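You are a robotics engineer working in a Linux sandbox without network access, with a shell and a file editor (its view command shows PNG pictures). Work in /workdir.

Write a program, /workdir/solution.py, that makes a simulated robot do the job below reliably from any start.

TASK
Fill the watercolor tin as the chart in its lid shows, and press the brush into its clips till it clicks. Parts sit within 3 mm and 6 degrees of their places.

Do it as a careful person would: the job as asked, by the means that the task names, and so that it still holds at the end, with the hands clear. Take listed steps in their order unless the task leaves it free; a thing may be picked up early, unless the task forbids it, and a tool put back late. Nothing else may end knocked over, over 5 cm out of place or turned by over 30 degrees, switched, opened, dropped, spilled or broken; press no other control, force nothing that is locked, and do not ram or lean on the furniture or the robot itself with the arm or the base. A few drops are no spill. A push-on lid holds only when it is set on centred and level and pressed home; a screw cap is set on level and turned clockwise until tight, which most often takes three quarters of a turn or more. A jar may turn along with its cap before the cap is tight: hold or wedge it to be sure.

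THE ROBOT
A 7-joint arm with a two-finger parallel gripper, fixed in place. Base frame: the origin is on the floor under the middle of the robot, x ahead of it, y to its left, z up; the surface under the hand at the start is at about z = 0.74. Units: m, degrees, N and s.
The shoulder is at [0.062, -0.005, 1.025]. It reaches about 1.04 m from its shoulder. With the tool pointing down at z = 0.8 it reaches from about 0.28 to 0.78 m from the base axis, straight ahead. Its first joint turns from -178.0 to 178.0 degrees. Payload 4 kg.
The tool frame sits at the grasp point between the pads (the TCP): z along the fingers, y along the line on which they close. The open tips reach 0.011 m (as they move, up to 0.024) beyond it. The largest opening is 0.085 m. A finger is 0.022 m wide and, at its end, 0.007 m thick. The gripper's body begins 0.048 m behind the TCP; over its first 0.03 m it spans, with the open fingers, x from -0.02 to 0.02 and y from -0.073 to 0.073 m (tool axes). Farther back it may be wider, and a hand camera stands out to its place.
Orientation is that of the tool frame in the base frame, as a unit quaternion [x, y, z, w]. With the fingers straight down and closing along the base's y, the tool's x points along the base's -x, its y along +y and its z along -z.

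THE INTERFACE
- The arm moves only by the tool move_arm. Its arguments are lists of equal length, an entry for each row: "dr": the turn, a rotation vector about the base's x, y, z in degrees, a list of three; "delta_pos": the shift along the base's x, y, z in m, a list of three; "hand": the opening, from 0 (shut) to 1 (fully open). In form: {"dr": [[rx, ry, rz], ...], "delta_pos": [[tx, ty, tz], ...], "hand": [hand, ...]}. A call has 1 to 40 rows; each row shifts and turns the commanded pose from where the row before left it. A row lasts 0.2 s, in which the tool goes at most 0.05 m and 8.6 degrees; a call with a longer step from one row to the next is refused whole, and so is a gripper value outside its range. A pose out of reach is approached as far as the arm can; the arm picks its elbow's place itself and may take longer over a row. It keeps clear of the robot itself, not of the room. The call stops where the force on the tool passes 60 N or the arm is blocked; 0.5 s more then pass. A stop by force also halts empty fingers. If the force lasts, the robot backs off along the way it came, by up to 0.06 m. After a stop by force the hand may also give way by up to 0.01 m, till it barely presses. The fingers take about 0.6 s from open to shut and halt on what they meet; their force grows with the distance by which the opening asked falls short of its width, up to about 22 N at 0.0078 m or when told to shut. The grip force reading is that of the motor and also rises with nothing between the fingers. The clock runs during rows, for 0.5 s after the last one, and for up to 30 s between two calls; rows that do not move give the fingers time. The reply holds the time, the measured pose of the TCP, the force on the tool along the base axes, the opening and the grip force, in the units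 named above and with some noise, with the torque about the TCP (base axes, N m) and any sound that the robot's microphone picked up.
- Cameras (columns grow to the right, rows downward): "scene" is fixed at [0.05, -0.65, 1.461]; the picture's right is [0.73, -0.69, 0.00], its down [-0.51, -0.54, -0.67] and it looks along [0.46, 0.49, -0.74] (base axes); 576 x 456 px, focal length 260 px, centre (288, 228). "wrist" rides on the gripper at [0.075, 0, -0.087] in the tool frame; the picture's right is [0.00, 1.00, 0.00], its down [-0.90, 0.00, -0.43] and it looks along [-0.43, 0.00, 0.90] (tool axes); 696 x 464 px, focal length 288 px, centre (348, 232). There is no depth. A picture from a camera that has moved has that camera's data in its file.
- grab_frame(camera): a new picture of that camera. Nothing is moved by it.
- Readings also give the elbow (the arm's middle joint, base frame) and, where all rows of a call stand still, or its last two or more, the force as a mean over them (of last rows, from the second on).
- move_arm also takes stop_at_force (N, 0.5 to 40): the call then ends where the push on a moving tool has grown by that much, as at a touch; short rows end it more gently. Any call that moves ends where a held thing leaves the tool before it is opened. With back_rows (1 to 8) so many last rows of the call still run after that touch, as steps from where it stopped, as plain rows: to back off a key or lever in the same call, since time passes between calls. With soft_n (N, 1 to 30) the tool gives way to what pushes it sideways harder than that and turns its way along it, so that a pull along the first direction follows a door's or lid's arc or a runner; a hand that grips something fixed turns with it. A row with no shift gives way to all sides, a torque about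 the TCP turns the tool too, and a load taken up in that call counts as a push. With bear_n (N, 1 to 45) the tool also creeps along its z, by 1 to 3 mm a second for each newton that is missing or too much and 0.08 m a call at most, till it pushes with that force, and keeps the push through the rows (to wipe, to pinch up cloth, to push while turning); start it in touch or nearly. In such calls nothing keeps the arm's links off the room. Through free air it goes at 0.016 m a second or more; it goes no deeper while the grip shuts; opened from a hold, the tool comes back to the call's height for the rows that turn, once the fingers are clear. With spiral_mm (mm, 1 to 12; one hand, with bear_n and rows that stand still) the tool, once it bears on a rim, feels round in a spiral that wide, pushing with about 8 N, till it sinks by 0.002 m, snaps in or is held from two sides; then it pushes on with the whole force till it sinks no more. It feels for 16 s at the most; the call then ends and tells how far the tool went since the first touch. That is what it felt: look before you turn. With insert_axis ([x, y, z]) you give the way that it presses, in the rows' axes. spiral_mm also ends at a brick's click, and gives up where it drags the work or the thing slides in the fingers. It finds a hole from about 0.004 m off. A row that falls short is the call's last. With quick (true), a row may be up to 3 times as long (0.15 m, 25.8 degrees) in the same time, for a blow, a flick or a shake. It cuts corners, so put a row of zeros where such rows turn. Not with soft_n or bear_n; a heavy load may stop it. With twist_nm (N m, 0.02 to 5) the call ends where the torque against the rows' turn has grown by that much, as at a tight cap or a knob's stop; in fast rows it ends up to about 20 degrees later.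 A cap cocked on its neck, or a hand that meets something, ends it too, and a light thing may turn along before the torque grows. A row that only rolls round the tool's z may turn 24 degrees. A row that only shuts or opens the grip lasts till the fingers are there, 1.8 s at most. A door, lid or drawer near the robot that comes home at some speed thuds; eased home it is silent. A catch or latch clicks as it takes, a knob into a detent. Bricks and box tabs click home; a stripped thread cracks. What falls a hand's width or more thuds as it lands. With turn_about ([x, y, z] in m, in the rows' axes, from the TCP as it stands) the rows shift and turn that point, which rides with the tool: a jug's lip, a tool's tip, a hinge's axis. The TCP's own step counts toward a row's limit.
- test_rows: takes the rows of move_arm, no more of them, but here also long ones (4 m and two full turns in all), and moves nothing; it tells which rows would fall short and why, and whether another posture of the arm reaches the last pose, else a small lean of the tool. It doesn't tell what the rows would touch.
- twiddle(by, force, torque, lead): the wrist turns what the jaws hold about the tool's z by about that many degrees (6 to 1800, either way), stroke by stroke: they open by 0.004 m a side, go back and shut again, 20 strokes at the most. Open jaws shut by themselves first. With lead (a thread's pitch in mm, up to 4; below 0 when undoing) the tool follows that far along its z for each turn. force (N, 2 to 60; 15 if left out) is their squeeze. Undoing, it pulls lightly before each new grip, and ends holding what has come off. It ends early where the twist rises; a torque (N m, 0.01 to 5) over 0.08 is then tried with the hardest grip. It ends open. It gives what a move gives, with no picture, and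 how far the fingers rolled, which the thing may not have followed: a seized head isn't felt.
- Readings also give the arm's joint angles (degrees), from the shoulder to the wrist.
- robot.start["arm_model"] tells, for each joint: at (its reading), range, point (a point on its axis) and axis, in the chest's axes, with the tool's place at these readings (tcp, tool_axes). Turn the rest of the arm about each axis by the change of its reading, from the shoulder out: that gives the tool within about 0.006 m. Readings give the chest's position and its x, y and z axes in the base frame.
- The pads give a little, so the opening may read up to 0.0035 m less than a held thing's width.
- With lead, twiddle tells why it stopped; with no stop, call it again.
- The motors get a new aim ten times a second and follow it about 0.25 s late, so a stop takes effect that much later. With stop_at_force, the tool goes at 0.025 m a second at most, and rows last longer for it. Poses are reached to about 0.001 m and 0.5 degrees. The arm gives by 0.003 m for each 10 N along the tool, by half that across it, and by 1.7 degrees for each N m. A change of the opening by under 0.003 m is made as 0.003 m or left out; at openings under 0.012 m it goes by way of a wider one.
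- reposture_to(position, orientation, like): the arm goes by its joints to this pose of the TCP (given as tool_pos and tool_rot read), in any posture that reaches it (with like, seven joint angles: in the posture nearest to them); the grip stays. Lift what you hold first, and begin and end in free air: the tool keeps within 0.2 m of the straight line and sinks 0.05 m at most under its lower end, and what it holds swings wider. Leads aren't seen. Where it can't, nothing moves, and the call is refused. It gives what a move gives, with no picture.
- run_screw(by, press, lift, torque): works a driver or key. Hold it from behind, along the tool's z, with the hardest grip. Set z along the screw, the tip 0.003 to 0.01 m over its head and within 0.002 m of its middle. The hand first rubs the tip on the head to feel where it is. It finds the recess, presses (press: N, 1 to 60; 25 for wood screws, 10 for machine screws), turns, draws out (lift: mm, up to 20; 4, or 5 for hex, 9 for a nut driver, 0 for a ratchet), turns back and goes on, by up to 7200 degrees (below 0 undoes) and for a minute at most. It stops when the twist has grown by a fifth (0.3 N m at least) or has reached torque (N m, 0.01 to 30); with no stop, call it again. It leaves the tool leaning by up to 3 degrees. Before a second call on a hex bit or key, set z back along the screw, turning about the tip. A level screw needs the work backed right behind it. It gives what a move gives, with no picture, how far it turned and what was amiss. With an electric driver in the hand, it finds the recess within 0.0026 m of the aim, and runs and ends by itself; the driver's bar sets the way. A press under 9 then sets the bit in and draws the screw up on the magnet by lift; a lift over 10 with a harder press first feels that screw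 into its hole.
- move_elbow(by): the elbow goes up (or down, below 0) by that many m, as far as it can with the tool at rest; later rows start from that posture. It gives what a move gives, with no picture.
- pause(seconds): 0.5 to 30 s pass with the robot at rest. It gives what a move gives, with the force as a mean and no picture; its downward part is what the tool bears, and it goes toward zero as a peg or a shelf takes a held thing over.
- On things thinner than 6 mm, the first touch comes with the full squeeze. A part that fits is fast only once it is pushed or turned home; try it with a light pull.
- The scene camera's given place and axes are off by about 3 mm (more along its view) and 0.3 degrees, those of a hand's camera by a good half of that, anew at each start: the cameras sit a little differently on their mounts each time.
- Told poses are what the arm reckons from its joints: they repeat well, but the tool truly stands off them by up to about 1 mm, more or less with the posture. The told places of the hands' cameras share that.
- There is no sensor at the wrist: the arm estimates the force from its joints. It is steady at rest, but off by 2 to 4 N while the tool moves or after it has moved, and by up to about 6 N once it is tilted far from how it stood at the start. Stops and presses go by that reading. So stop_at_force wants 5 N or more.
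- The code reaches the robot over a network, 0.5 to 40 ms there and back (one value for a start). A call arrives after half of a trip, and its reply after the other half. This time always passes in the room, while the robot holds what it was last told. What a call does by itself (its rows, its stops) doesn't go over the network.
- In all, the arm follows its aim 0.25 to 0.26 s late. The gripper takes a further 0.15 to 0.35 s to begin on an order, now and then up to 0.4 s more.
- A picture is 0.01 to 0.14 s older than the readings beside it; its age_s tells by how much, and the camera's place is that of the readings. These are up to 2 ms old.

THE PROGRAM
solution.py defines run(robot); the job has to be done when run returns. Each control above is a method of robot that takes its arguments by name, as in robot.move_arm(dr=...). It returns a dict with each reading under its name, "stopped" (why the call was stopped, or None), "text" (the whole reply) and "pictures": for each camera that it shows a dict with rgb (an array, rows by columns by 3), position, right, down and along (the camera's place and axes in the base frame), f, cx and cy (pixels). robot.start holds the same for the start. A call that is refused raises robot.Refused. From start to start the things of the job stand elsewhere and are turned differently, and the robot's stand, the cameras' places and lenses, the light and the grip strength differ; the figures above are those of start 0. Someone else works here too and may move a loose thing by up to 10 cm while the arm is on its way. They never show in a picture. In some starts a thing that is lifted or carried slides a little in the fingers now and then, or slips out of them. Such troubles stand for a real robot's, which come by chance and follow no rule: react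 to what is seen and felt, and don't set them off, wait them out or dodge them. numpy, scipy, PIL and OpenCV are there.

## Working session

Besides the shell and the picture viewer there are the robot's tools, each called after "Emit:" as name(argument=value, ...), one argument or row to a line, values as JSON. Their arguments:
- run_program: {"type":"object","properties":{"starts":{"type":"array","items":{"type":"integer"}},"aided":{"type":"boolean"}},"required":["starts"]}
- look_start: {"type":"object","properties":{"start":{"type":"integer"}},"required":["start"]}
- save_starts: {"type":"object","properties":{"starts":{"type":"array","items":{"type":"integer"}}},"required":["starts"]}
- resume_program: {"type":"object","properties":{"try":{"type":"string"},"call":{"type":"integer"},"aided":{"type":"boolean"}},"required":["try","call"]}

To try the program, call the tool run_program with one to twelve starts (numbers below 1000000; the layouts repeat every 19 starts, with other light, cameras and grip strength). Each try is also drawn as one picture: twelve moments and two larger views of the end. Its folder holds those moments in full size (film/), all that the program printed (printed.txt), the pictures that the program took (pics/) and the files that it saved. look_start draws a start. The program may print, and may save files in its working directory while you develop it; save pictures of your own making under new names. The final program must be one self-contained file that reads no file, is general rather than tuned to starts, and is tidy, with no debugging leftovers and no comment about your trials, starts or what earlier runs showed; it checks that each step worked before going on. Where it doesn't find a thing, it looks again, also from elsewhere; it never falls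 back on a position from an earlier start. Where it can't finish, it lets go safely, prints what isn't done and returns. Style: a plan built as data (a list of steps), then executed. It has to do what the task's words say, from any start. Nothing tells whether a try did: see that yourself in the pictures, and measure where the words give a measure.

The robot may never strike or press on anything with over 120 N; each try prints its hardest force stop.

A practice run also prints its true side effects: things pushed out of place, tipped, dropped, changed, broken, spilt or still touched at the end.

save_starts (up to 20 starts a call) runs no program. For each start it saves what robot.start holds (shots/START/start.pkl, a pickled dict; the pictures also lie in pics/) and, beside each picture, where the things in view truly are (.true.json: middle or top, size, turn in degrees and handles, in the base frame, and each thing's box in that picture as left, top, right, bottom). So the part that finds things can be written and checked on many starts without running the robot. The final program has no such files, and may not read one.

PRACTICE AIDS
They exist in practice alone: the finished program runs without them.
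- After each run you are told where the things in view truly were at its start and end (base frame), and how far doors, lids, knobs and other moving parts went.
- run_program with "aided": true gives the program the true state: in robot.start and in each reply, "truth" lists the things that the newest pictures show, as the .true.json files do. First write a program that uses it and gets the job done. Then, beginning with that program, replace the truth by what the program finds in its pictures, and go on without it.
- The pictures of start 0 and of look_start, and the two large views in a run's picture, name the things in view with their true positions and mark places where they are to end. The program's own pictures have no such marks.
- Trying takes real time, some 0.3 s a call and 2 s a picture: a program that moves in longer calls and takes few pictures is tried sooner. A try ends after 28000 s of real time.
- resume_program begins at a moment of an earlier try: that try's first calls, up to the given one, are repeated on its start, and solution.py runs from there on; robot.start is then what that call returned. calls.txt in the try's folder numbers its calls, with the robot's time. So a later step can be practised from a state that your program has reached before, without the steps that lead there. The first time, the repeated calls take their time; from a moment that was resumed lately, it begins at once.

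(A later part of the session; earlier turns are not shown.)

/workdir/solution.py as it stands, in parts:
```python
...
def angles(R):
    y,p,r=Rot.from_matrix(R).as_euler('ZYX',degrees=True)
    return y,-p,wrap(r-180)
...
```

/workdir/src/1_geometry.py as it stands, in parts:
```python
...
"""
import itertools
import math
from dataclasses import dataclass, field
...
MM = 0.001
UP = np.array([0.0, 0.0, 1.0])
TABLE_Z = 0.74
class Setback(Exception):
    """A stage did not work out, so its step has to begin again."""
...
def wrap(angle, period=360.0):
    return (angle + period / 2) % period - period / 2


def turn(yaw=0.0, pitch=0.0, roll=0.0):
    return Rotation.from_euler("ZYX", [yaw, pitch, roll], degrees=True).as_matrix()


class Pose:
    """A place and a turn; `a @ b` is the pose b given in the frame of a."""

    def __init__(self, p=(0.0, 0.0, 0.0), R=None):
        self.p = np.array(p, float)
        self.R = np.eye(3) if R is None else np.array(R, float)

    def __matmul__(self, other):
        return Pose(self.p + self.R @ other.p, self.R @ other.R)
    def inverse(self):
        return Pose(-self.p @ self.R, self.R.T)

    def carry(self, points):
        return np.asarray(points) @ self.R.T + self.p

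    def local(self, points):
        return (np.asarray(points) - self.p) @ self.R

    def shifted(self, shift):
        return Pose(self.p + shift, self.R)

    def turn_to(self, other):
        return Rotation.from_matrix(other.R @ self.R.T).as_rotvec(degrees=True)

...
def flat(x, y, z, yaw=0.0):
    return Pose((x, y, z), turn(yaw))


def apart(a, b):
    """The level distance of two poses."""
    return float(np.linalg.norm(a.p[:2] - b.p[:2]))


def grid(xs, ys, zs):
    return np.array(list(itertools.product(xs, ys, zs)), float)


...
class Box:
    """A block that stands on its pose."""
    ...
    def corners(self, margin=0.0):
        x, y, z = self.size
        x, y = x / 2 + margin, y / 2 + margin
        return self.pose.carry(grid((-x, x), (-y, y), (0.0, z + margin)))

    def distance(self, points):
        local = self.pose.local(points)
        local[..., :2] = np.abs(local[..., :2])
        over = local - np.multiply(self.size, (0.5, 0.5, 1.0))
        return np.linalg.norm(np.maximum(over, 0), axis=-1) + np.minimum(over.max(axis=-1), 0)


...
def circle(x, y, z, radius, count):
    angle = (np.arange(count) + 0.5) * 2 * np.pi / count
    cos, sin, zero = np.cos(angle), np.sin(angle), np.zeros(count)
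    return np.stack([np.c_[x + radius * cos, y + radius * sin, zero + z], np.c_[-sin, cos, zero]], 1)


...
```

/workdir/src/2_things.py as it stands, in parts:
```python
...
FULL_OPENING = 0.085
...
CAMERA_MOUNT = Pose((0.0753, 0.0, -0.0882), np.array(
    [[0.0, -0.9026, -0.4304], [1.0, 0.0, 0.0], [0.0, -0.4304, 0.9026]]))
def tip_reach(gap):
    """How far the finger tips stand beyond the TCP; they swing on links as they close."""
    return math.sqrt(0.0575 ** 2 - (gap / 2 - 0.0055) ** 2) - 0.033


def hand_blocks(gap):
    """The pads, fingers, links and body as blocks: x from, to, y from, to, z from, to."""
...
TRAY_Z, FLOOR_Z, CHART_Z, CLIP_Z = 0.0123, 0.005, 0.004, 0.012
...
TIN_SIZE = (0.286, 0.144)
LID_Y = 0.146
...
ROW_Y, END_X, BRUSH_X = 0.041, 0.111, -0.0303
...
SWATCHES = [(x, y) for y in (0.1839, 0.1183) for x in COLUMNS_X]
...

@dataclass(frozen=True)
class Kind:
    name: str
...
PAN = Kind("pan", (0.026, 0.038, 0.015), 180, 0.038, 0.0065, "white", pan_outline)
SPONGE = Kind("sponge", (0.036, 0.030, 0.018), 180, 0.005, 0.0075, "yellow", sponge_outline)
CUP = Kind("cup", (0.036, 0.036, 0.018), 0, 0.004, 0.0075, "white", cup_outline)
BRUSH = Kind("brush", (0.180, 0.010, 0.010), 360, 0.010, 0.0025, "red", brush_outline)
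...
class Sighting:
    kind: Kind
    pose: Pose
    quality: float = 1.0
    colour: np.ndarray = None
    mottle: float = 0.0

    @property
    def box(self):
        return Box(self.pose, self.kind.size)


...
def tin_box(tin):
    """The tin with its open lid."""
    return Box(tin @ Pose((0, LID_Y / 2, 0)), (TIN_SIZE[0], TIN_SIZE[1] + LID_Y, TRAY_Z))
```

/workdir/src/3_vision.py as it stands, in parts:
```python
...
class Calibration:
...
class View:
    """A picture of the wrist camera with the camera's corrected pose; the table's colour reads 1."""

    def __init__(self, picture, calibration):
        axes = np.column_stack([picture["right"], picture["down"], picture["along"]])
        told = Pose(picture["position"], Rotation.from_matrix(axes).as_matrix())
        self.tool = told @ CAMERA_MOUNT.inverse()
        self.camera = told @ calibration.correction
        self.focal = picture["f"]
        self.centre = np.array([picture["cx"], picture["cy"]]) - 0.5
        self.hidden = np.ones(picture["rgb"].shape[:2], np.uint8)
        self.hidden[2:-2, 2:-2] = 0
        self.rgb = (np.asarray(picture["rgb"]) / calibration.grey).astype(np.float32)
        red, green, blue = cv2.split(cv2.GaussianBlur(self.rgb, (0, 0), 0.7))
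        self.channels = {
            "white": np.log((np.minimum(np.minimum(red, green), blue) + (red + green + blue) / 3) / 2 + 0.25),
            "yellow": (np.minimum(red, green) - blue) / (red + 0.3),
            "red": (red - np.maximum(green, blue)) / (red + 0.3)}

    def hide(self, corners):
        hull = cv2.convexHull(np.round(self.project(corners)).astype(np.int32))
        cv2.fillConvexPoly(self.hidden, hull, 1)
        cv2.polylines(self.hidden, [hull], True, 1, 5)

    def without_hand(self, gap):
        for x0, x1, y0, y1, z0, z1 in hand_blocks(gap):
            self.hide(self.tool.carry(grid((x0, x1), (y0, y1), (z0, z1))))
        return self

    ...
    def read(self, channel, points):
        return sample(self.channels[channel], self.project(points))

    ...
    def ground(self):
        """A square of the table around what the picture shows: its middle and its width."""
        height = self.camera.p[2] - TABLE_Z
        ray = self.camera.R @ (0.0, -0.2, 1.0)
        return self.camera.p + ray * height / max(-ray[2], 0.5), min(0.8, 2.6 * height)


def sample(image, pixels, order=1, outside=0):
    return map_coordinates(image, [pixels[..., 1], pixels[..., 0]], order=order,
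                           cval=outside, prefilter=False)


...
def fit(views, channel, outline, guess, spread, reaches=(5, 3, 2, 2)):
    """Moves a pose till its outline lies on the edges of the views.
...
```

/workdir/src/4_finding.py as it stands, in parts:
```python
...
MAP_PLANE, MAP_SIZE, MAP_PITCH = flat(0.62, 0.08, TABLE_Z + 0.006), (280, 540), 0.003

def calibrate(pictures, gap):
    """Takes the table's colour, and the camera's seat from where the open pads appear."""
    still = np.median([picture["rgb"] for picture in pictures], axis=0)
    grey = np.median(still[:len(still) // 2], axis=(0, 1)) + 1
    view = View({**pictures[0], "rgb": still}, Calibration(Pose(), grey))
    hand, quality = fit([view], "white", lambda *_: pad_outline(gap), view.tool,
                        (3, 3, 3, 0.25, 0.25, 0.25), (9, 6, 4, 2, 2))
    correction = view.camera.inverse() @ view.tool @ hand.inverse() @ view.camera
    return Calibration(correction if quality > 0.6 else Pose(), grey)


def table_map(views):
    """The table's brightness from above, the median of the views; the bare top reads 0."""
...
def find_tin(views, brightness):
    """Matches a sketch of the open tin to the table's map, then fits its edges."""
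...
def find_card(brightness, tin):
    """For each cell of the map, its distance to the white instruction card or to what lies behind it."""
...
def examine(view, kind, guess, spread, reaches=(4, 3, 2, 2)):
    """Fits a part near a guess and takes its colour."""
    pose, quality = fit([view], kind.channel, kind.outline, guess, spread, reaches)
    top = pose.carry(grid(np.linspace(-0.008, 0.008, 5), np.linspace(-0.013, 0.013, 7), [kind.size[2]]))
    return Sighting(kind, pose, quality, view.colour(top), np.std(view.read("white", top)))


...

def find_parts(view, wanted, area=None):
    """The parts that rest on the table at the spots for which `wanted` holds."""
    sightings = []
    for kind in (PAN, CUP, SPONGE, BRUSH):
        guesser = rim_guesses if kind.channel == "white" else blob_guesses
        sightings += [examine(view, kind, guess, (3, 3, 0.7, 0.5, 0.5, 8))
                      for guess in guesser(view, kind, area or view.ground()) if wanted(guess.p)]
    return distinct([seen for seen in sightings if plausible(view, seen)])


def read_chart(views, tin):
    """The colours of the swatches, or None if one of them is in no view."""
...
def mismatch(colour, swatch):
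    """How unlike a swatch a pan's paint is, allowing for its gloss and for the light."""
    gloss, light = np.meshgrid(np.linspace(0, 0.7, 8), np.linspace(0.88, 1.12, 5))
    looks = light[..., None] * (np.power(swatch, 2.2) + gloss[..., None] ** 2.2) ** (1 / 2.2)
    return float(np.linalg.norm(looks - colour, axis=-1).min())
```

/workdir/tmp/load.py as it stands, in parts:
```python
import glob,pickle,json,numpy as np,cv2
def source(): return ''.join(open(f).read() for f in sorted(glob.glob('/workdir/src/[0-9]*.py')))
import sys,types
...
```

View /workdir/runs/008_start4/pics/000_scene.png

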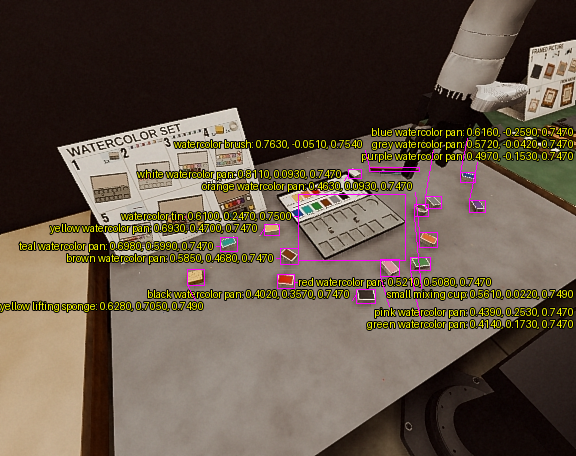

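View /workdir/runs/008_start4/pics/000_wrist.png

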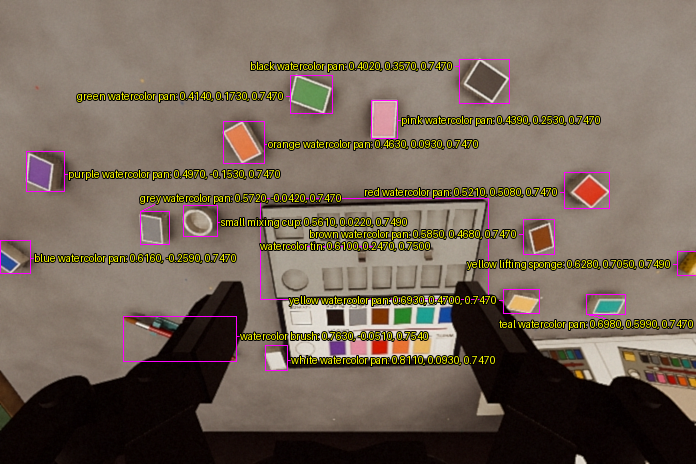

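```bash
cd /workdir; cat > src/5_arm.py <<'EOF'


# ---------------------------------------------------------------- the arm

SHOULDER = np.array([0.062, -0.005, 1.025])
WRIST_LENGTH = 0.3095
WRIST_REACH = 0.716
TWIST_LIMIT = 150
TOUCH_N = 6


def hand_turn(yaw, pitch=0.0, roll=0.0):
    """Fingers down and the camera's side toward `yaw`; a pitch swings the fingers to that side."""
    return turn(yaw, -pitch, 180 + roll)


def to_polar(pose):
    """Radius, bearing and height about the shoulder, the hand's twist, and its lean as two angles."""
    x, y, _ = pose.p - SHOULDER
    bearing = math.degrees(math.atan2(y, x))
    axes = turn(-bearing) @ pose.R
    lean = least_turn(-UP, axes[:, 2])
    twist = Pose(R=lean.as_matrix().T @ axes).yaw
    return np.r_[math.hypot(x, y), bearing, pose.p[2], twist, lean.as_rotvec(degrees=True)[:2]]


def from_polar(polar):
    radius, bearing, z, twist, *lean = polar
    place = SHOULDER * (1, 1, 0) + turn(bearing) @ (radius, 0.0, z)
    lean = Rotation.from_rotvec([*lean, 0.0], degrees=True).as_matrix()
    return Pose(place, turn(bearing) @ lean @ hand_turn(twist))


def reachable(tool):
    wrist = tool.p - WRIST_LENGTH * tool.R[:, 2]
    return np.linalg.norm(wrist - SHOULDER) <= WRIST_REACH and abs(to_polar(tool)[3]) <= TWIST_LIMIT


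def in_rows(pose_at, stride):
    """Cuts a path, given as a function from 0 to 1, into rows that are short enough."""
    for count in itertools.count(1):
        poses = [pose_at(k / count) for k in range(count + 1)]
        if all(np.linalg.norm(b.p - a.p) <= stride and np.linalg.norm(a.turn_to(b)) <= 8
               for a, b in zip(poses, poses[1:])):
            return poses[1:]


def swing(stops, stride):
    """The rows that swing the tool round the shoulder through some polar poses."""
    return [pose for a, b in zip(stops, stops[1:])
            for pose in in_rows(lambda share: from_polar(a + share * (b - a)), stride)]


def between(a, b, share):
    spin = Rotation.from_rotvec(share * a.turn_to(b), degrees=True).as_matrix()
    return Pose(a.p + share * (b.p - a.p), spin @ a.R)


class Arm:
    """Moves the tool, and keeps track of the pose that it was last told to take."""

    def __init__(self, robot):
        self.robot = robot
        self._read(robot.start)
        self.aim = self.pose
        self.opening = min(self.gap, FULL_OPENING)

    def _read(self, reply):
        self.pose = Pose(reply["tool_pos"], Rotation.from_quat(reply["tool_rot"]).as_matrix())
        self.gap = reply["finger_gap"]
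        self.push = reply["force"][2]
        self.joints = reply["joint angles"]
        self.stopped = reply["stopped"]
        self.heard = str(reply.get("heard", ""))

    def _send(self, poses, **options):
        for first in range(0, len(poses), 40):
            path = [self.aim] + poses[first:first + 40]
            rows = list(zip(path, path[1:]))
            self._read(self.robot.move_arm(
                dr=[a.turn_to(b).tolist() for a, b in rows],
                delta_pos=[(b.p - a.p).tolist() for a, b in rows],
                hand=[self.opening / FULL_OPENING] * len(rows), **options))
            self.aim = self.pose if self.stopped else path[-1]
            if self.stopped:
                break

    def polar(self):
        polar, last_joint = to_polar(self.aim), self.joints[6]
        polar[3] = last_joint + wrap(polar[3] - last_joint)
        return polar

    def follow(self, poses):
        """Goes through free air."""
        self._send(poses + poses[-1:])
        if self.stopped:
            raise Setback(f"the arm was stopped: {self.stopped}")
        if np.linalg.norm(self.pose.p - self.aim.p) > 0.008 or np.linalg.norm(self.pose.turn_to(self.aim)) > 4:
            self.aim = self.pose
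            raise Setback("the arm fell short")

    def line(self, goal, stride=0.025):
        self.follow(in_rows(lambda share: between(self.aim, goal, share), stride))

    def rise(self, height):
        self.line(self.aim.shifted(UP * height))

    def settle(self, goal, tolerance=0.0003):
        """Goes to a pose close by, and trims away what the arm is off."""
        self.line(goal)
        for _ in range(5):
            shift, spin = goal.p - self.pose.p, self.pose.turn_to(goal)
            if np.linalg.norm(shift[:2]) < tolerance and abs(shift[2]) < 0.0007 and np.linalg.norm(spin) < 0.7:
                break
            trim = Rotation.from_rotvec(0.6 * spin, degrees=True).as_matrix()
            self.follow([Pose(self.aim.p + 0.55 * shift, trim @ self.aim.R)])
            self.aim = goal

    def lower(self, z):
        """Goes down to a height, or till it touches something. Tells how far above it ended."""
        start = self.aim
        goal = start.shifted(UP * (z - start.p[2]))
        self._send(in_rows(lambda share: between(start, goal, share), 0.004), stop_at_force=TOUCH_N)
        return self.pose.p[2] - z

    def press(self, depth):
        """Bears down on what it touches; the arm gives, so the force grows with the depth."""
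        self._send([self.aim.shifted(-UP * depth)])

    def grip(self, opening):
        self.opening = min(max(opening, 0.0), FULL_OPENING)
        self._send([self.aim])

    def picture(self):
        return self.robot.grab_frame(camera="wrist")["pictures"]["wrist"], self.pose, self.gap
EOF
cat > src/6_table.py <<'EOF'


# ---------------------------------------------------------------- the plan

@dataclass(eq=False)
class Step:
    """One part and the place in the tin where it belongs."""
    name: str
    kind: Kind
    place: Pose
    swatch: np.ndarray = None


def build_plan(chart):
    """The chart shows the tray as it lies in the lid: its far row is the row at the hinge."""
    plan = []
    for ((x, y), swatch), number in zip(zip(SWATCHES, chart), itertools.cycle(range(1, 7))):
        row, row_y = ("hinge", ROW_Y) if y > LID_Y else ("front", -ROW_Y)
        plan.append(Step(f"pan {number} of the {row} row", PAN, Pose((x, row_y, FLOOR_Z)), swatch))
    return plan + [Step("the sponge", SPONGE, Pose((END_X, -ROW_Y, FLOOR_Z))),
                   Step("the cup", CUP, Pose((END_X, ROW_Y, FLOOR_Z))),
                   Step("the brush", BRUSH, Pose((BRUSH_X, 0.0, CLIP_Z)))]


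# ---------------------------------------------------------------- what lies on the table

SAFE_RADIUS = 0.58
CARRY_Z = 0.033
ARM_POINTS = np.concatenate([grid((0.06, 0.10), (-0.045, 0.0, 0.045), (-0.13, -0.075))] + [
    circle(0, 0, z, 0.047, 8)[:, 0] for z in np.linspace(-0.31, -0.10, 6)])


@functools.lru_cache
def hand_points(gap):
    blocks = [grid(np.linspace(x0, x1, 7), np.linspace(y0, y1, 3), np.linspace(z0, z1, 4))
              for x0, x1, y0, y1, z0, z1 in hand_blocks(gap)]
    return np.concatenate(blocks + [ARM_POINTS])


@dataclass
class Grasp:
    """A way to take a part: turns in degrees, lengths in metres."""
    side: float     # from the part's x to the camera's side of the hand
    pitch: float
    roll: float
    slide: float    # off the part's middle, along the pads
    higher: float
    margin: float   # between each open pad and the part

    def width(self, kind):
        if kind is CUP:
            return kind.size[1]
        return float(np.abs(turn(self.side)[:, 1]) @ kind.size)

    def opening(self, kind):
        return round(self.width(kind) + 2 * self.margin, 3)

    def fits_tin(self, kind):
        """Whether the part can go straight into its place when it is held so."""
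        square = kind is CUP or self.side % 180 == 0
        return square and abs(self.pitch) <= 10 and (kind is BRUSH or self.roll == 0)

    def cost(self, kind):
        skew = 0 if kind is CUP else abs(wrap(self.side, 90))
        return (10 * (not self.fits_tin(kind)) + 0.12 * abs(self.pitch) + 0.25 * abs(self.roll) + 0.2 * skew
                + (0.3 * abs(self.slide) + 0.5 * self.higher - 0.4 * self.margin) / MM)

    def tool(self, seen):
        kind, width = seen.kind, self.width(seen.kind)
        axes = hand_turn(seen.pose.yaw + self.side, self.pitch, self.roll)
        if kind is BRUSH:
            hold = np.array([self.slide, 0.0, tip_reach(width) - kind.size[2] / 2 + kind.tips_at - self.higher])
            return Pose(seen.middle - axes @ hold, axes)
        hold = axes @ (self.slide, 0.0, tip_reach(width) - 0.005)
        sink = max(-(grid((-0.011, 0.011), (-gap / 2 - 0.007, gap / 2 + 0.007), [tip_reach(gap)]) @ axes[2]).min()
                   for gap in (width, self.opening(kind)))
        tips = kind.tips_at if abs(self.pitch) <= 10 and self.roll == 0 else 0.003
        z = seen.middle[2] - kind.size[2] / 2 + tips + self.higher + sink
        return Pose((*(seen.middle - hold)[:2], z), axes)


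def grasps(kind):
    if kind is BRUSH:
        turns = itertools.product((0, 180), (0, 6, -6), (0, 8, -8, 16, -16, 24, -24, 32, -32))
    else:
        sides = range(0, 360, 15) if kind is CUP else [
            side + skew for side in (0, 90, 180, 270) for skew in (0, 10, -10, 20, -20)]
        turns = itertools.product(sides, (0, 5, -5, 10, -10, *range(16, 62, 5)), (0, 6, -6, 12, -12))
    return [Grasp(*angles, slide, higher, margin) for angles in turns for slide in (0, 0.005, -0.005)
            for higher in (0, 0.003) for margin in (0.006, 0.0035)]


class Table:
    """What has been seen on the table, and where that leaves room for the hand."""

    def __init__(self, tin, card, plan):
        self.tin, self.card = tin, card
        self.open_steps = list(plan)
        self.seated = []
        self.loose = []

    def note(self, sightings):
        """Takes in new sightings; a part that lies where it lay keeps its earlier colours."""
        for seen in sightings:
            for old in self.loose:
                if old.kind is seen.kind and apart(old.pose, seen.pose) < 0.012:
                    seen.colours += old.colours
            self.loose = [old for old in self.loose if apart(old.pose, seen.pose) > 0.02] + [seen]

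    def forget(self, seen):
        self.loose = [other for other in self.loose if other is not seen]

    def part_for(self, step):
        """The loose part that belongs to a step, if one has been seen."""
        parts = [seen for seen in self.loose if seen.kind is step.kind]
        if step.kind is not PAN or not parts:
            return max(parts, key=lambda seen: seen.quality, default=None)
        steps, limit = [other for other in self.open_steps if other.kind is PAN], 0.35
        costs = np.array([[min(mismatch(seen.colour, other.swatch), limit) for seen in parts] for other in steps])
        for row, column in zip(*linear_sum_assignment(costs)):
            if steps[row] is step and costs[row, column] < limit:
                return parts[column]
        return None

    def seated_boxes(self):
        return [Box(self.tin @ step.place, step.kind.size) for step in self.seated]

    def obstacles(self, near, without=None):
        boxes = tin_blocks(self.tin) + self.seated_boxes()
        for seen in self.loose:
            if seen is not without:
                boxes.append(Box(seen.pose, (0.18, 0.03, 0.01)) if seen.kind is BRUSH else seen.box)
        return [box for box in boxes if box.distance(near) < 0.2]

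    def card_room(self, points):
        cells = MAP_PLANE.local(points)[..., :2].reshape(-1, 2) / MAP_PITCH + (np.array(MAP_SIZE) - 1) / 2
        return float(sample(self.card, cells, outside=1.0).min())

    def room(self, tool, gap, boxes):
        """How far the hand stays from the boxes and, with a wide margin, from the card."""
        points = tool.carry(hand_points(gap))
        low = points[points[:, 2] < TABLE_Z + 0.045]
        return min([box.distance(low).min() for box in boxes if len(low)] + [self.card_room(points) - 0.012])

    def choose_grasp(self, seen):
        """The plainest grasp that the arm reaches with room to spare, else the roomiest one."""
        kind, boxes = seen.kind, self.obstacles(seen.middle, without=seen)
        bearing = to_polar(seen.pose)[1]

        def cost(grasp):
            return grasp.cost(kind) + 0.008 * abs(wrap(seen.pose.yaw + grasp.side - bearing))

        best, best_room = None, -0.001
        for grasp in sorted(grasps(kind), key=cost):
            tool = grasp.tool(seen)
            if reachable(tool) and (kind is not BRUSH or self.placings(self.open_steps[-1], held_by(tool, seen))):
                room = self.room(tool, grasp.opening(kind), boxes)
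                if room >= 0.002:
                    return grasp
                if room > best_room:
                    best, best_room = grasp, room
        if best is None:
            raise Setback("the hand finds no room at it")
        return best

    def placings(self, step, held):
        """The ways round in which the held part can go into its place, the handiest first."""
        ways = []
        for flip in (0,) if step.kind is BRUSH else (0, 180):
            place = step.place @ flat(0, 0, 0, flip)
            tool = self.tin @ place @ held.inverse()
            square = abs(held.R[1, 1]) > 0.97 and tool.tilt < 16 and abs(held.p[0]) < 0.013
            if (square or step.kind is BRUSH) and reachable(tool) and self.card_room(tool.carry(ARM_POINTS)) > 0.012:
                ways.append((abs(to_polar(tool)[3]), place))
        return [place for _, place in sorted(ways, key=lambda way: way[0])]

    def free_spot(self, tool, held):
        """The tool's pose for setting the held part down, level and within easy reach."""
        polar, spots = to_polar(tool), []
        for radius, bearing in itertools.product(np.arange(0.36, 0.69, 0.02), range(-48, 49, 3)):
            part = from_polar(np.r_[radius, bearing, polar[2:]]) @ held
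            spot = flat(part.p[0], part.p[1], TABLE_Z, part.yaw)
            goal, boxes = spot @ held.inverse(), self.obstacles(spot.p)
            if abs(spot.p[1]) < 0.39 and reachable(goal) and self.card_room(spot.p) > 0.12:
                room = min([box.distance(spot.p) - 0.035 for box in boxes] + [self.room(goal, 0.056, boxes)])
                spots.append((min(room, 0.015) * 40 - apart(goal, tool), goal))
        if not spots:
            raise Setback("there is no room to set it down")
        return max(spots, key=lambda spot: spot[0])[1]

    def route(self, start, goal, stride):
        """Swings straight to the goal where that keeps clear of the card, else draws the hand in first."""
        end = to_polar(goal)
        path = swing([start, end], stride)
        reach = np.r_[ARM_POINTS, grid([-0.09, 0.0], [-0.075, 0.075], [0.0])]
        room = [self.card_room(pose.carry(reach)) for pose in [from_polar(start)] + path]
        stretch = max(np.linalg.norm(pose.carry((0, 0, -WRIST_LENGTH)) - SHOULDER) for pose in path)
        if min(room) >= min(0.04, room[0], room[-1]) - 0.003 and stretch < WRIST_REACH + 0.008:
            return path
        z = max(start[2], end[2]) + 0.02
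        inner = [np.array([min(stop[0], SAFE_RADIUS), stop[1], z, stop[3], 0.0, 0.0]) for stop in (start, end)]
        return swing([start, *inner, end], stride)


def held_by(tool, seen):
    """The part's pose in the tool's frame once the jaws have squared and centred it."""
    axes = turn(tool.yaw) if seen.kind is CUP else seen.pose.R
    axes, middle = tool.R.T @ axes, tool.local(seen.middle) * (1, 0, 1)
    across = axes[:, np.abs(axes[1, :2]).argmax()]
    axes = least_turn(across, (0.0, np.sign(across[1]), 0.0)).as_matrix() @ axes
    return Pose(middle - axes[:, 2] * seen.kind.size[2] / 2, axes)
EOF
cat > src/7_job.py <<'EOF'


# ---------------------------------------------------------------- doing the job

HOVER = 0.07
ATTEMPTS = 6
NUDGES = [(0, 0), (0, 0), (1.2, 0), (-1.2, 0), (0, 1.2), (0, -1.2)]
SURVEY = ([(0.46, bearing, 5) for bearing in (48, 16, -16, -48)]
          + [(0.56, bearing, 22) for bearing in (-44, -15, 15, 44)]
          + [(0.62, bearing, 42) for bearing in (48, 24, 0, -24, -48)])


def lookout(radius, bearing, pitch, height=0.33):
    """The tool's pose that puts the camera at a place above the table."""
    axes = hand_turn(bearing, pitch)
    camera = from_polar((radius, bearing, TABLE_Z + height, 0.0, 0.0, 0.0))
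    return Pose(camera.p - axes @ CAMERA_MOUNT.p, axes)


def lookouts_at(point):
    """Poses from which the camera sees a point and its surroundings."""
    radius, bearing = to_polar(Pose(point))[:2]
    stand = float(np.clip(radius - 0.03, 0.4, 0.62))
    pitch = float(np.clip(14 + math.degrees(math.atan2(radius - stand, 0.27)), 0, 45))
    return [lookout(stand, bearing + side, pitch, 0.27) for side in (0, 12, -12)]


class Job:
    def __init__(self, robot):
        self.arm = Arm(robot)
        self.calibration = self.table = None
        self.held = None        # the held part's pose in the tool's frame

    # -- looking

    def look(self):
        picture, tool, _ = self.arm.picture()
        return View(picture, tool, self.calibration)

    def travel(self, goal):
        stride = 0.045 if self.held is None else 0.025
        self.arm.follow(self.table.route(self.arm.polar(), goal, stride))

    def survey(self):
        """Finds the tin, the chart, the card and the loose parts, and makes the plan."""
        self.arm.grip(FULL_OPENING)
        shots = []
        for height in (0.33, 0.37):
            for stop in SURVEY:
                self.arm.follow(swing([self.arm.polar(), to_polar(lookout(*stop, height))], 0.045))
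                shots.append(self.arm.picture())
            self.calibration = calibrate(shots)
            views = [View(picture, tool, self.calibration).without_hand(gap) for picture, tool, gap in shots]
            brightness = table_map(views)
            tin, quality = find_tin(views, brightness)
            chart = read_chart(views, tin)
            if quality > 0.45 and chart is not None:
                plan = build_plan(chart)
                self.table = Table(flat(*tin.p[:2], TABLE_Z, tin.yaw), find_card(brightness, tin), plan)
                for view in views:
                    self.observe(view)
                return plan
        raise Setback("the tin and its chart are not to be seen")

    def observe(self, view, on_tin=False):
        """Notes the loose parts in a view; on the tin it looks only if asked to."""
        table = self.table

        def wanted(point):
            if tin_box(table.tin).distance(point) < 0:
                return on_tin and all(box.distance(point) > 0.003 for box in table.seated_boxes())
            return table.card_room(point) > 0.01 and to_polar(Pose(point))[0] < 1.0

        table.note(find_parts(view, wanted, tin_box(table.tin)))

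    def search(self, step, around):
        """Looks for a step's part, first where it was last, then all over the table."""
        self.arm.grip(FULL_OPENING)
        nearby = [] if around is None else lookouts_at(around)
        for pose in nearby + [lookout(*stop) for stop in SURVEY]:
            self.travel(pose)
            self.observe(self.look().without_hand(self.arm.gap), on_tin=True)
            if self.table.part_for(step) is not None:
                return
        raise Setback("it is not to be found")

    def measure_tin(self, view, extra=()):
        """The tin as this very view shows it, so that the camera's errors cancel."""
        view.without_hand(self.arm.gap)
        for box in [*self.table.seated_boxes(), *extra]:
            view.hide(box.corners(0.001))
        tin, quality = fit([view], "white", tin_outline, self.table.tin, (3, 3, 1, 0.3, 0.3, 1), (8, 5, 3, 2, 2))
        if quality < 0.35:
            raise Setback("the tin is not where it was")
        return tin

    def measure_held(self, view, kind):
        """Looks how the part sits between the pads, where it may have slid."""
        spread = np.r_[np.abs(self.held.R.T) @ (3, 0.3, 2), np.abs(self.held.R.T) @ (0.4, 4, 0.8)]
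        sightings = []
        for shift, pitch in [(0, 0), (3, 0), (-3, 0), (6, 0), (-6, 0), (0, 10), (0, -10)]:
            pivot = Pose(self.held.carry((0, 0, kind.size[2] / 2)))
            guess = view.tool @ pivot @ Pose((shift * MM, 0, 0), turn(pitch=pitch)) @ pivot.inverse() @ self.held
            sightings.append(examine(view, kind, guess, spread, (6, 4, 3, 2)))
        best = max(sightings, key=lambda seen: seen.quality + 0.08 * (seen is sightings[0]))
        if best.quality > 0.3:
            self.held = view.tool.inverse() @ best.pose

    # -- handling

    def approach(self, step):
        """Brings the open hand over the step's part, and makes sure that it lies there."""
        table, around = self.table, self.last_place
        for _ in range(5):
            if table.part_for(step) is None:
                self.search(step, around)
            seen = table.part_for(step)
            grasp, around = table.choose_grasp(seen), seen.middle
            self.arm.opening = max(grasp.opening(step.kind), 0.056)
            self.travel(grasp.tool(seen).shifted(UP * HOVER))
            self.observe(self.look().without_hand(self.arm.gap), on_tin=tin_box(table.tin).distance(around) < 0.01)
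            table.forget(seen)
            fresh = table.part_for(step)
            if fresh is not None and apart(fresh.pose, seen.pose) < 0.01:
                return fresh
        raise Setback("it does not stay where it is seen")

    def pick(self, step):
        arm, kind = self.arm, step.kind
        seen = self.approach(step)
        grasp = self.table.choose_grasp(seen)
        tool, self.last_place = grasp.tool(seen), seen.middle
        arm.opening = grasp.opening(kind)
        self.travel(tool.shifted(UP * HOVER))
        arm.settle(tool.shifted(UP * 0.025), 0.0006)
        if arm.lower(tool.p[2]) > 0.003:
            raise Setback("a finger came down on something")
        held = held_by(arm.pose, seen)
        width = float(np.abs(held.R[1]) @ kind.size)
        arm.grip(width - kind.squeeze)
        self.table.forget(seen)
        if kind.squeeze >= width and arm.gap < width - 0.005:
            raise Setback("the jaws closed on nothing")
        self.held = held
        arm.rise(max(TABLE_Z + CARRY_Z - seen.pose.p[2], 0.02))

    def release(self, kind):
        arm = self.arm
        width = max(arm.gap, float(np.abs(self.held.R[1]) @ kind.size))
        self.last_place, self.held = (arm.pose @ self.held).p, None
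        arm.grip(width + 0.007)
        arm.rise(HOVER)

    def set_aside(self, step):
        """Sets the held part down where it can be taken again from straight above."""
        self.travel(self.table.free_spot(self.arm.aim, self.held).shifted(UP * CARRY_Z))
        self.measure_held(self.look(), step.kind)
        part = self.arm.pose @ self.held
        spot = flat(part.p[0], part.p[1], TABLE_Z, part.yaw)
        goal = spot @ self.held.inverse()
        self.arm.line(goal.shifted(UP * 0.02))
        self.arm.lower(goal.p[2] - 0.0005)
        self.release(step.kind)
        self.table.note([Sighting(step.kind, spot, colours=[step.swatch] if step.kind is PAN else [])])

    def insert(self, step):
        """Lowers the held part into its place. Tells whether it went in."""
        arm, table, lift = self.arm, self.table, UP * (CARRY_Z - step.place.p[2])
        place = table.placings(step, self.held)[0]
        self.travel((table.tin @ place @ self.held.inverse()).shifted(lift))
        for x, y in NUDGES:
            view = self.look()
            self.measure_held(view, step.kind)
            if not table.placings(step, self.held):
                return False
            tin = self.measure_tin(view, [Box(view.tool @ self.held, step.kind.size)])
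            goal = tin @ place @ Pose((x * MM, y * MM, 0)) @ self.held.inverse()
            arm.settle(goal.shifted(lift))
            if arm.lower(goal.p[2]) < 0.004:
                return True
            arm.line(goal.shifted(lift))
        return False

    def press_till_click(self, most_n):
        rest = self.arm.push
        for _ in range(14):
            if "snap" in self.arm.heard or "click" in self.arm.heard:
                return True
            if self.arm.push - rest > most_n or self.arm.stopped and "force" not in self.arm.stopped:
                break
            self.arm.press(0.0015)
        return False

    def click_in(self, step):
        """Presses the held brush home; if it slides in the grip, the shut fingers press on top of it."""
        arm, seat = self.arm, self.arm.aim
        clicked = self.press_till_click(16)
        arm.press(arm.aim.p[2] - seat.p[2])
        top = (arm.pose @ self.held).p[2] + BRUSH.size[2]
        self.release(BRUSH)
        if not clicked:
            arm.grip(0.0)
            arm.line(seat.shifted(UP * 0.025))
            arm.lower(top + tip_reach(0.0) - 0.002)
            clicked = self.press_till_click(30)
            arm.line(seat.shifted(UP * HOVER))
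        return clicked

    def in_place(self, step, view):
        """Whether the view shows the step's part down in its place."""
        kind, guess = step.kind, self.table.tin @ step.place
        tin = self.measure_tin(copy.deepcopy(view), [Box(guess, kind.size)])
        seen = examine(view.without_hand(self.arm.gap), kind, tin @ step.place, (2, 2, 3, 4, 4, 4))
        off = (tin @ step.place).inverse() @ seen.pose
        self.last_off = (seen, off)
        middle = off.carry((0, 0, kind.size[2] / 2)) - (0, 0, kind.size[2] / 2)
        square = kind is CUP or abs(off.yaw) < 5
        return seen.quality > 0.35 and np.linalg.norm(middle) < 0.0028 and off.tilt < 6 and square

    def attempt(self, step):
        for _ in range(3):
            self.pick(step)
            if self.table.placings(step, self.held) and self.insert(step):
                break
            self.set_aside(step)
        else:
            raise Setback("it does not go into its place")
        if step.kind is not BRUSH:
            self.release(step.kind)
        elif not self.click_in(step):
            raise Setback("it does not click")
        if not self.in_place(step, self.look()):
            raise Setback("it does not sit in its place")

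    def recover(self, step):
        """Leaves the hand empty and clear of the table, whatever went wrong."""
        arm = self.arm
        if self.held is not None:
            self.last_place = (arm.pose @ self.held).p
            if arm.gap > 0.004:
                arm.lower(arm.pose.p[2] - (self.last_place[2] - TABLE_Z))
        self.held = None
        arm.grip(arm.gap + 0.007)
        arm.rise(max(TABLE_Z + 0.1 - arm.pose.p[2], 0.0))

    def carry_out(self, step):
        """Does a step, beginning again after each setback. Gives what stood in its way, if anything."""
        self.last_place, trouble = None, None
        for _ in range(ATTEMPTS):
            try:
                self.attempt(step)
            except Setback as setback:
                trouble = str(setback)
                self.recover(step)
            else:
                self.table.open_steps.remove(step)
                self.table.seated.append(step)
                return None
        return trouble


def run(robot):
    job = Job(robot)
    plan = job.survey()
    for step in plan:
        trouble = job.carry_out(step)
        if trouble:
            print(f"Not done: {step.name}; {trouble}.")
    job.travel(lookouts_at(job.table.tin.p)[0])
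EOF
python3 - <<'EOF'
def sub(f,*pairs):
    f='/workdir/src/'+f; s=open(f).read()
    for a,b in pairs:
        assert a in s,(f,a); s=s.replace(a,b)
    open(f,'w').write(s)
sub('1_geometry.py',("import itertools\n","import copy\nimport functools\nimport itertools\n"),
('class Pose:','''def least_turn(a, b):
    """The smallest rotation that takes the unit vector a to b."""
    axis = np.cross(a, b)
    sine = np.linalg.norm(axis)
    return Rotation.from_rotvec(axis * math.atan2(sine, np.dot(a, b)) / max(sine, 1e-12))


class Pose:'''))
sub('2_things.py',('''@dataclass
class Sighting:''','''@dataclass(eq=False)
class Sighting:'''),('''    colour: np.ndarray = None
    mottle: float = 0.0
''','''    colours: list = field(default_factory=list)
    mottle: float = 0.0

    @property
    def colour(self):
        return np.median(self.colours, axis=0)

    @property
    def middle(self):
        return self.pose.carry((0.0, 0.0, self.kind.size[2] / 2))
'''),('''TIN_SIZE[1] + LID_Y, TRAY_Z))
''','''TIN_SIZE[1] + LID_Y, TRAY_Z))


def tin_blocks(tin):
    """The tray, the lid's floor and its three outer walls."""
    (length, width), wall = TIN_SIZE, 0.004
    blocks = [(0, 0, length, width + wall, TRAY_Z), (0, LID_Y, length, width, CHART_Z),
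              (0, LID_Y + (width - wall) / 2, length, wall, TRAY_Z)]
    blocks += [(side * (length - wall) / 2, LID_Y, wall, width, TRAY_Z) for side in (1, -1)]
    return [Box(tin @ Pose((x, y, 0)), size) for x, y, *size in blocks]
'''))
sub('3_vision.py',("def __init__(self, picture, calibration):","def __init__(self, picture, tool, calibration):"),
('''        axes = np.column_stack([picture["right"], picture["down"], picture["along"]])
        told = Pose(picture["position"], Rotation.from_matrix(axes).as_matrix())
        self.tool = told @ CAMERA_MOUNT.inverse()
        self.camera = told @ calibration.correction
''','''        axes = np.column_stack([picture["right"], picture["down"], picture["along"]])
        self.tool = Pose(tool.p, Rotation.from_matrix(axes @ CAMERA_MOUNT.R.T).as_matrix())
        self.camera = self.tool @ CAMERA_MOUNT @ calibration.correction
'''))
sub('4_finding.py',('def calibrate(pictures, gap):','def calibrate(shots):'),
('for picture in pictures], axis=0)','for picture, _, _ in shots], axis=0)'),
('''    view = View({**pictures[0], "rgb": still}, Calibration(Pose(), grey))''','''    picture, tool, gap = shots[0]
    view = View({**picture, "rgb": still}, tool, Calibration(Pose(), grey))'''),
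('quality, view.colour(top), ','quality, [view.colour(top)], '),
('''def find_parts(view, wanted, area=None):
    """The parts that rest on the table at the spots for which `wanted` holds."""''','''def find_parts(view, wanted, tin):
    """The parts at the spots for which `wanted` holds. Those on the tin may lie raised and askew."""'''),
('''        sightings += [examine(view, kind, guess, (3, 3, 0.7, 0.5, 0.5, 8))
                      for guess in guesser(view, kind, area or view.ground()) if wanted(guess.p)]
''','''        for guess in guesser(view, kind, view.ground()):
            if wanted(guess.p):
                sightings.append(examine(view, kind, guess, (3, 3, 0.7, 0.5, 0.5, 8)))
'''))
EOF
cat > tmp/dev.py <<'EOF'


# ================= DEV
import pickle as _pk, time as _tm, traceback as _tb
np.set_printoptions(suppress=True, linewidth=200)
_D = dict(truth={}, n=0, call=0, t=0, step=None, rec=[])
def log(*a):
    with open('log.txt', 'a') as f: print(f"[{_D['call']} t{_D['t']:.0f} p{_D['n']}]", *a, file=f)
class _Spy:
    def __init__(s, r): s.r = r; s.start = r.start; s.Refused = r.Refused
    def __getattr__(s, name):
        def call(**kw):
            o = getattr(s.r, name)(**kw); _D['call'] += 1; _D['t'] = o.get('t', _D['t'])
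            if name == 'grab_frame':
                _D['n'] += 1; _D['now'] = {x['name']: x for x in o.get('truth', [])}; _D['truth'].update(_D['now']); _D['pic'] = o['pictures']['wrist']
            else:
                j = o.get('joint angles')
                if o.get('stopped') or o.get('heard'): log('   ', name, 'STOP', o.get('stopped'), o.get('heard'), o.get('force'), o.get('tool_pos'))
                if j and (abs(j[2]) > 80 or abs(j[4]) > 100 or o['elbow'][2] < 1.03 or j[5] < 0 or abs(j[6]) > 165): log('    joints', j, o['elbow'])
                with open('moves.txt', 'a') as f: print(_D['call'], o.get('t'), len(kw.get('dr', [])), o.get('tool_pos'), j, o.get('finger_gap'), o.get('grasp_force'), o.get('force'), file=f)
            return o
        return call
_NAMES = [n + ' watercolor pan' for n in 'white yellow orange red pink purple blue teal green brown grey black'.split()] + ['yellow lifting sponge', 'small mixing cup', 'watercolor brush']
def _tr(): 
    t = _D.get('now', {}).get(_D['name']); return t and (t['centre'], t.get('yaw'), t.get('tilt'))
def _fmt(P): return f"{np.round(P.p * 1000, 1)} {np.round(Rotation.from_matrix(P.R).as_euler('ZYX', degrees=True), 1)}"
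def _keep(tag, job, **kw):
    pic = dict(_D['pic']); pic['rgb'] = cv2.imencode('.png', np.asarray(pic['rgb']))[1] if _SAVE else None
    _D['rec'].append(dict(tag=tag, n=_D['n'], name=_D['name'], pic=pic, tool=(job.arm.pose.p, job.arm.pose.R), gap=job.arm.gap, truth=_D.get('now'), tin=(job.table.tin.p, job.table.tin.R), seated=[_D['plan'].index(s) for s in job.table.seated], **kw))
_SAVE = True
def _wrap(cls, name):
    def deco(f):
        old = getattr(cls, name); setattr(cls, name, lambda self, *a, **k: f(old, self, *a, **k))
    return deco
@_wrap(Job, 'survey')
def _(old, self):
    plan = old(self); _D['plan'] = plan; c = self.calibration; _D['cal'] = (c.correction.p, c.correction.R, c.grey); _D['chart'] = [s.swatch for s in plan]
    log('survey tin', _fmt(self.table.tin), 'cal', _fmt(c.correction), c.grey, 'loose', len(self.table.loose), 'missing', [_NAMES[i] for i, s in enumerate(plan) if self.table.part_for(s) is None])
    return [s for i, s in enumerate(plan) if _ONLY is None or i in _ONLY]
@_wrap(Job, 'attempt')
def _(old, self, step):
    _D['name'] = _NAMES[_D['plan'].index(step)]; log('==', _D['name'])
    try: return old(self, step)
    except Setback as e: log('  SETBACK', e); raise
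@_wrap(Job, 'search')
def _(old, self, step, around):
    log('  SEARCH', around); return old(self, step, around)
@_wrap(Job, 'observe')
def _(old, self, view, **k):
    old(self, view, **k)
    if _D.get('name'): _keep('observe', self)
@_wrap(Job, 'approach')
def _(old, self, step):
    s = old(self, step); log('  seen', np.round(s.middle * 1000, 1), round(s.pose.yaw, 1), 'q', round(s.quality, 2), 'truth', _tr(), 'mis', step.kind is PAN and round(mismatch(s.colours[0], step.swatch), 2)); return s
@_wrap(Table, 'choose_grasp')
def _(old, self, seen):
    t = _tm.process_time(); g = old(self, seen); log('  grasp', list(vars(g).values()), 'r', round(to_polar(seen.pose)[0], 3), 'room', round(1000 * self.room(g.tool(seen), g.opening(seen.kind), self.obstacles(seen.middle, seen)), 1), 'cpu', round(_tm.process_time() - t, 1)); return g
@_wrap(Job, 'measure_held')
def _(old, self, view, kind):
    a = self.held; _keep('held', self, held=(a.p, a.R)); r = old(self, view, kind)
    log('  held change', _fmt(a.inverse() @ self.held), 'gap', self.arm.gap, 'mid', np.round((view.tool @ self.held).carry((0, 0, kind.size[2] / 2)) * 1000, 1), 'truth', _tr()); return r
@_wrap(Job, 'set_aside')
def _(old, self, step):
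    log('  ASIDE'); return old(self, step)
@_wrap(Arm, 'lower')
def _(old, self, z):
    a = self.aim; r = old(self, z); log('  lower', round(r * 1000, 1), 'drift', np.round((self.pose.p - a.p)[:2] * 1000, 1), 'F', self.push); return r
@_wrap(Job, 'in_place')
def _(old, self, step, view):
    _D['name'] = _NAMES[_D['plan'].index(step)]; _keep('check', self); r = old(self, step, view); seen, off = self.last_off; log('  in_place', r, _fmt(off), 'q', round(seen.quality, 2), 'truth', _tr()); return r
_run = run
_ONLY = None
def run(robot):
    try: _run(_Spy(robot))
    except Exception: log(_tb.format_exc()); print('EXC', _tb.format_exc()[-300:])
    log('END cpu', _tm.process_time())
    _pk.dump(dict(rec=_D['rec'], cal=_D.get('cal'), chart=_D.get('chart')), open('rec.pkl', 'wb'))
EOF
cat > build.sh <<'EOF'
#!/bin/bash
cd /workdir
if [ "$1" = clean ]; then cat src/[0-9]*.py > solution.py; else cat src/[0-9]*.py tmp/dev.py > solution.py; [ -n "$1" ] && echo "$1" >> solution.py; fi
python3 -c "import ast;ast.parse(open('solution.py').read())" && wc -l solution.py
EOF
chmod +x build.sh; ./build.sh
```

```text
1286 solution.py
```

Emit:
run_program(
  starts=[0],
  aided=true,
)

```text
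start 0: the program ran to its end; ended at 709 s after 601 calls; force stops 0; side effects: none; picture: runs/009_start0/film.png
truly, at the start (base frame, m): watercolor tin middle [0.585, -0.035, 0.75], turned -88.0 degrees; teal watercolor pan middle [0.414, -0.097, 0.747], turned 72.0 degrees; red watercolor pan middle [0.579, 0.171, 0.747], turned 151.0 degrees; black watercolor pan middle [0.638, 0.24, 0.747], turned -134.0 degrees; yellow watercolor pan middle [0.451, 0.11, 0.747], turned -16.0 degrees; pink watercolor pan middle [0.671, 0.422, 0.747], turned -110.0 degrees; brown watercolor pan middle [0.718, 0.172, 0.747], turned -120.0 degrees; green watercolor pan middle [0.556, -0.454, 0.747], turned 20.0 degrees; white watercolor pan middle [0.535, -0.26, 0.747], turned 19.0 degrees; purple watercolor pan middle [0.454, -0.395, 0.747], turned -76.0 degrees; orange watercolor pan middle [0.827, -0.228, 0.747], turned -141.0 degrees; grey watercolor pan middle [0.656, -0.228, 0.747], turned -32.0 degrees; blue watercolor pan middle [0.586, -0.356, 0.747], turned 36.0 degrees; small mixing cup middle [0.388, -0.366, 0.749], turned -96.0 degrees; yellow lifting sponge middle [0.542, 0.238, 0.749], turned 97.0 degrees; watercolor brush middle [0.715, -0.376, 0.754], turned -77.0 degrees
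truly, at the end (base frame, m): watercolor tin middle [0.584, -0.035, 0.75], turned -88.0 degrees; teal watercolor pan middle [0.54, 0.047, 0.753], turned 92.0 degrees; red watercolor pan middle [0.625, -0.02, 0.753], turned 93.0 degrees; black watercolor pan middle [0.546, -0.094, 0.753], turned 92.0 degrees; yellow watercolor pan middle [0.622, 0.05, 0.753], turned 92.0 degrees; pink watercolor pan middle [0.626, -0.055, 0.753], turned 93.0 degrees; brown watercolor pan middle [0.543, -0.024, 0.753], turned -88.0 degrees; green watercolor pan middle [0.542, 0.011, 0.753], turned -88.0 degrees; white watercolor pan middle [0.62, 0.085, 0.753], turned 93.0 degrees; purple watercolor pan middle [0.628, -0.09, 0.753], turned -88.0 degrees; orange watercolor pan middle [0.623, 0.015, 0.753], turned 92.0 degrees; grey watercolor pan middle [0.544, -0.058, 0.753], turned -88.0 degrees; blue watercolor pan middle [0.538, 0.082, 0.753], turned 92.0 degrees; small mixing cup middle [0.631, -0.144, 0.754], turned -138.0 degrees; yellow lifting sponge middle [0.548, -0.148, 0.754], turned -87.0 degrees; watercolor brush middle [0.584, -0.009, 0.757], turned -88.0 degrees
Not done: the brush; it does not click.
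```

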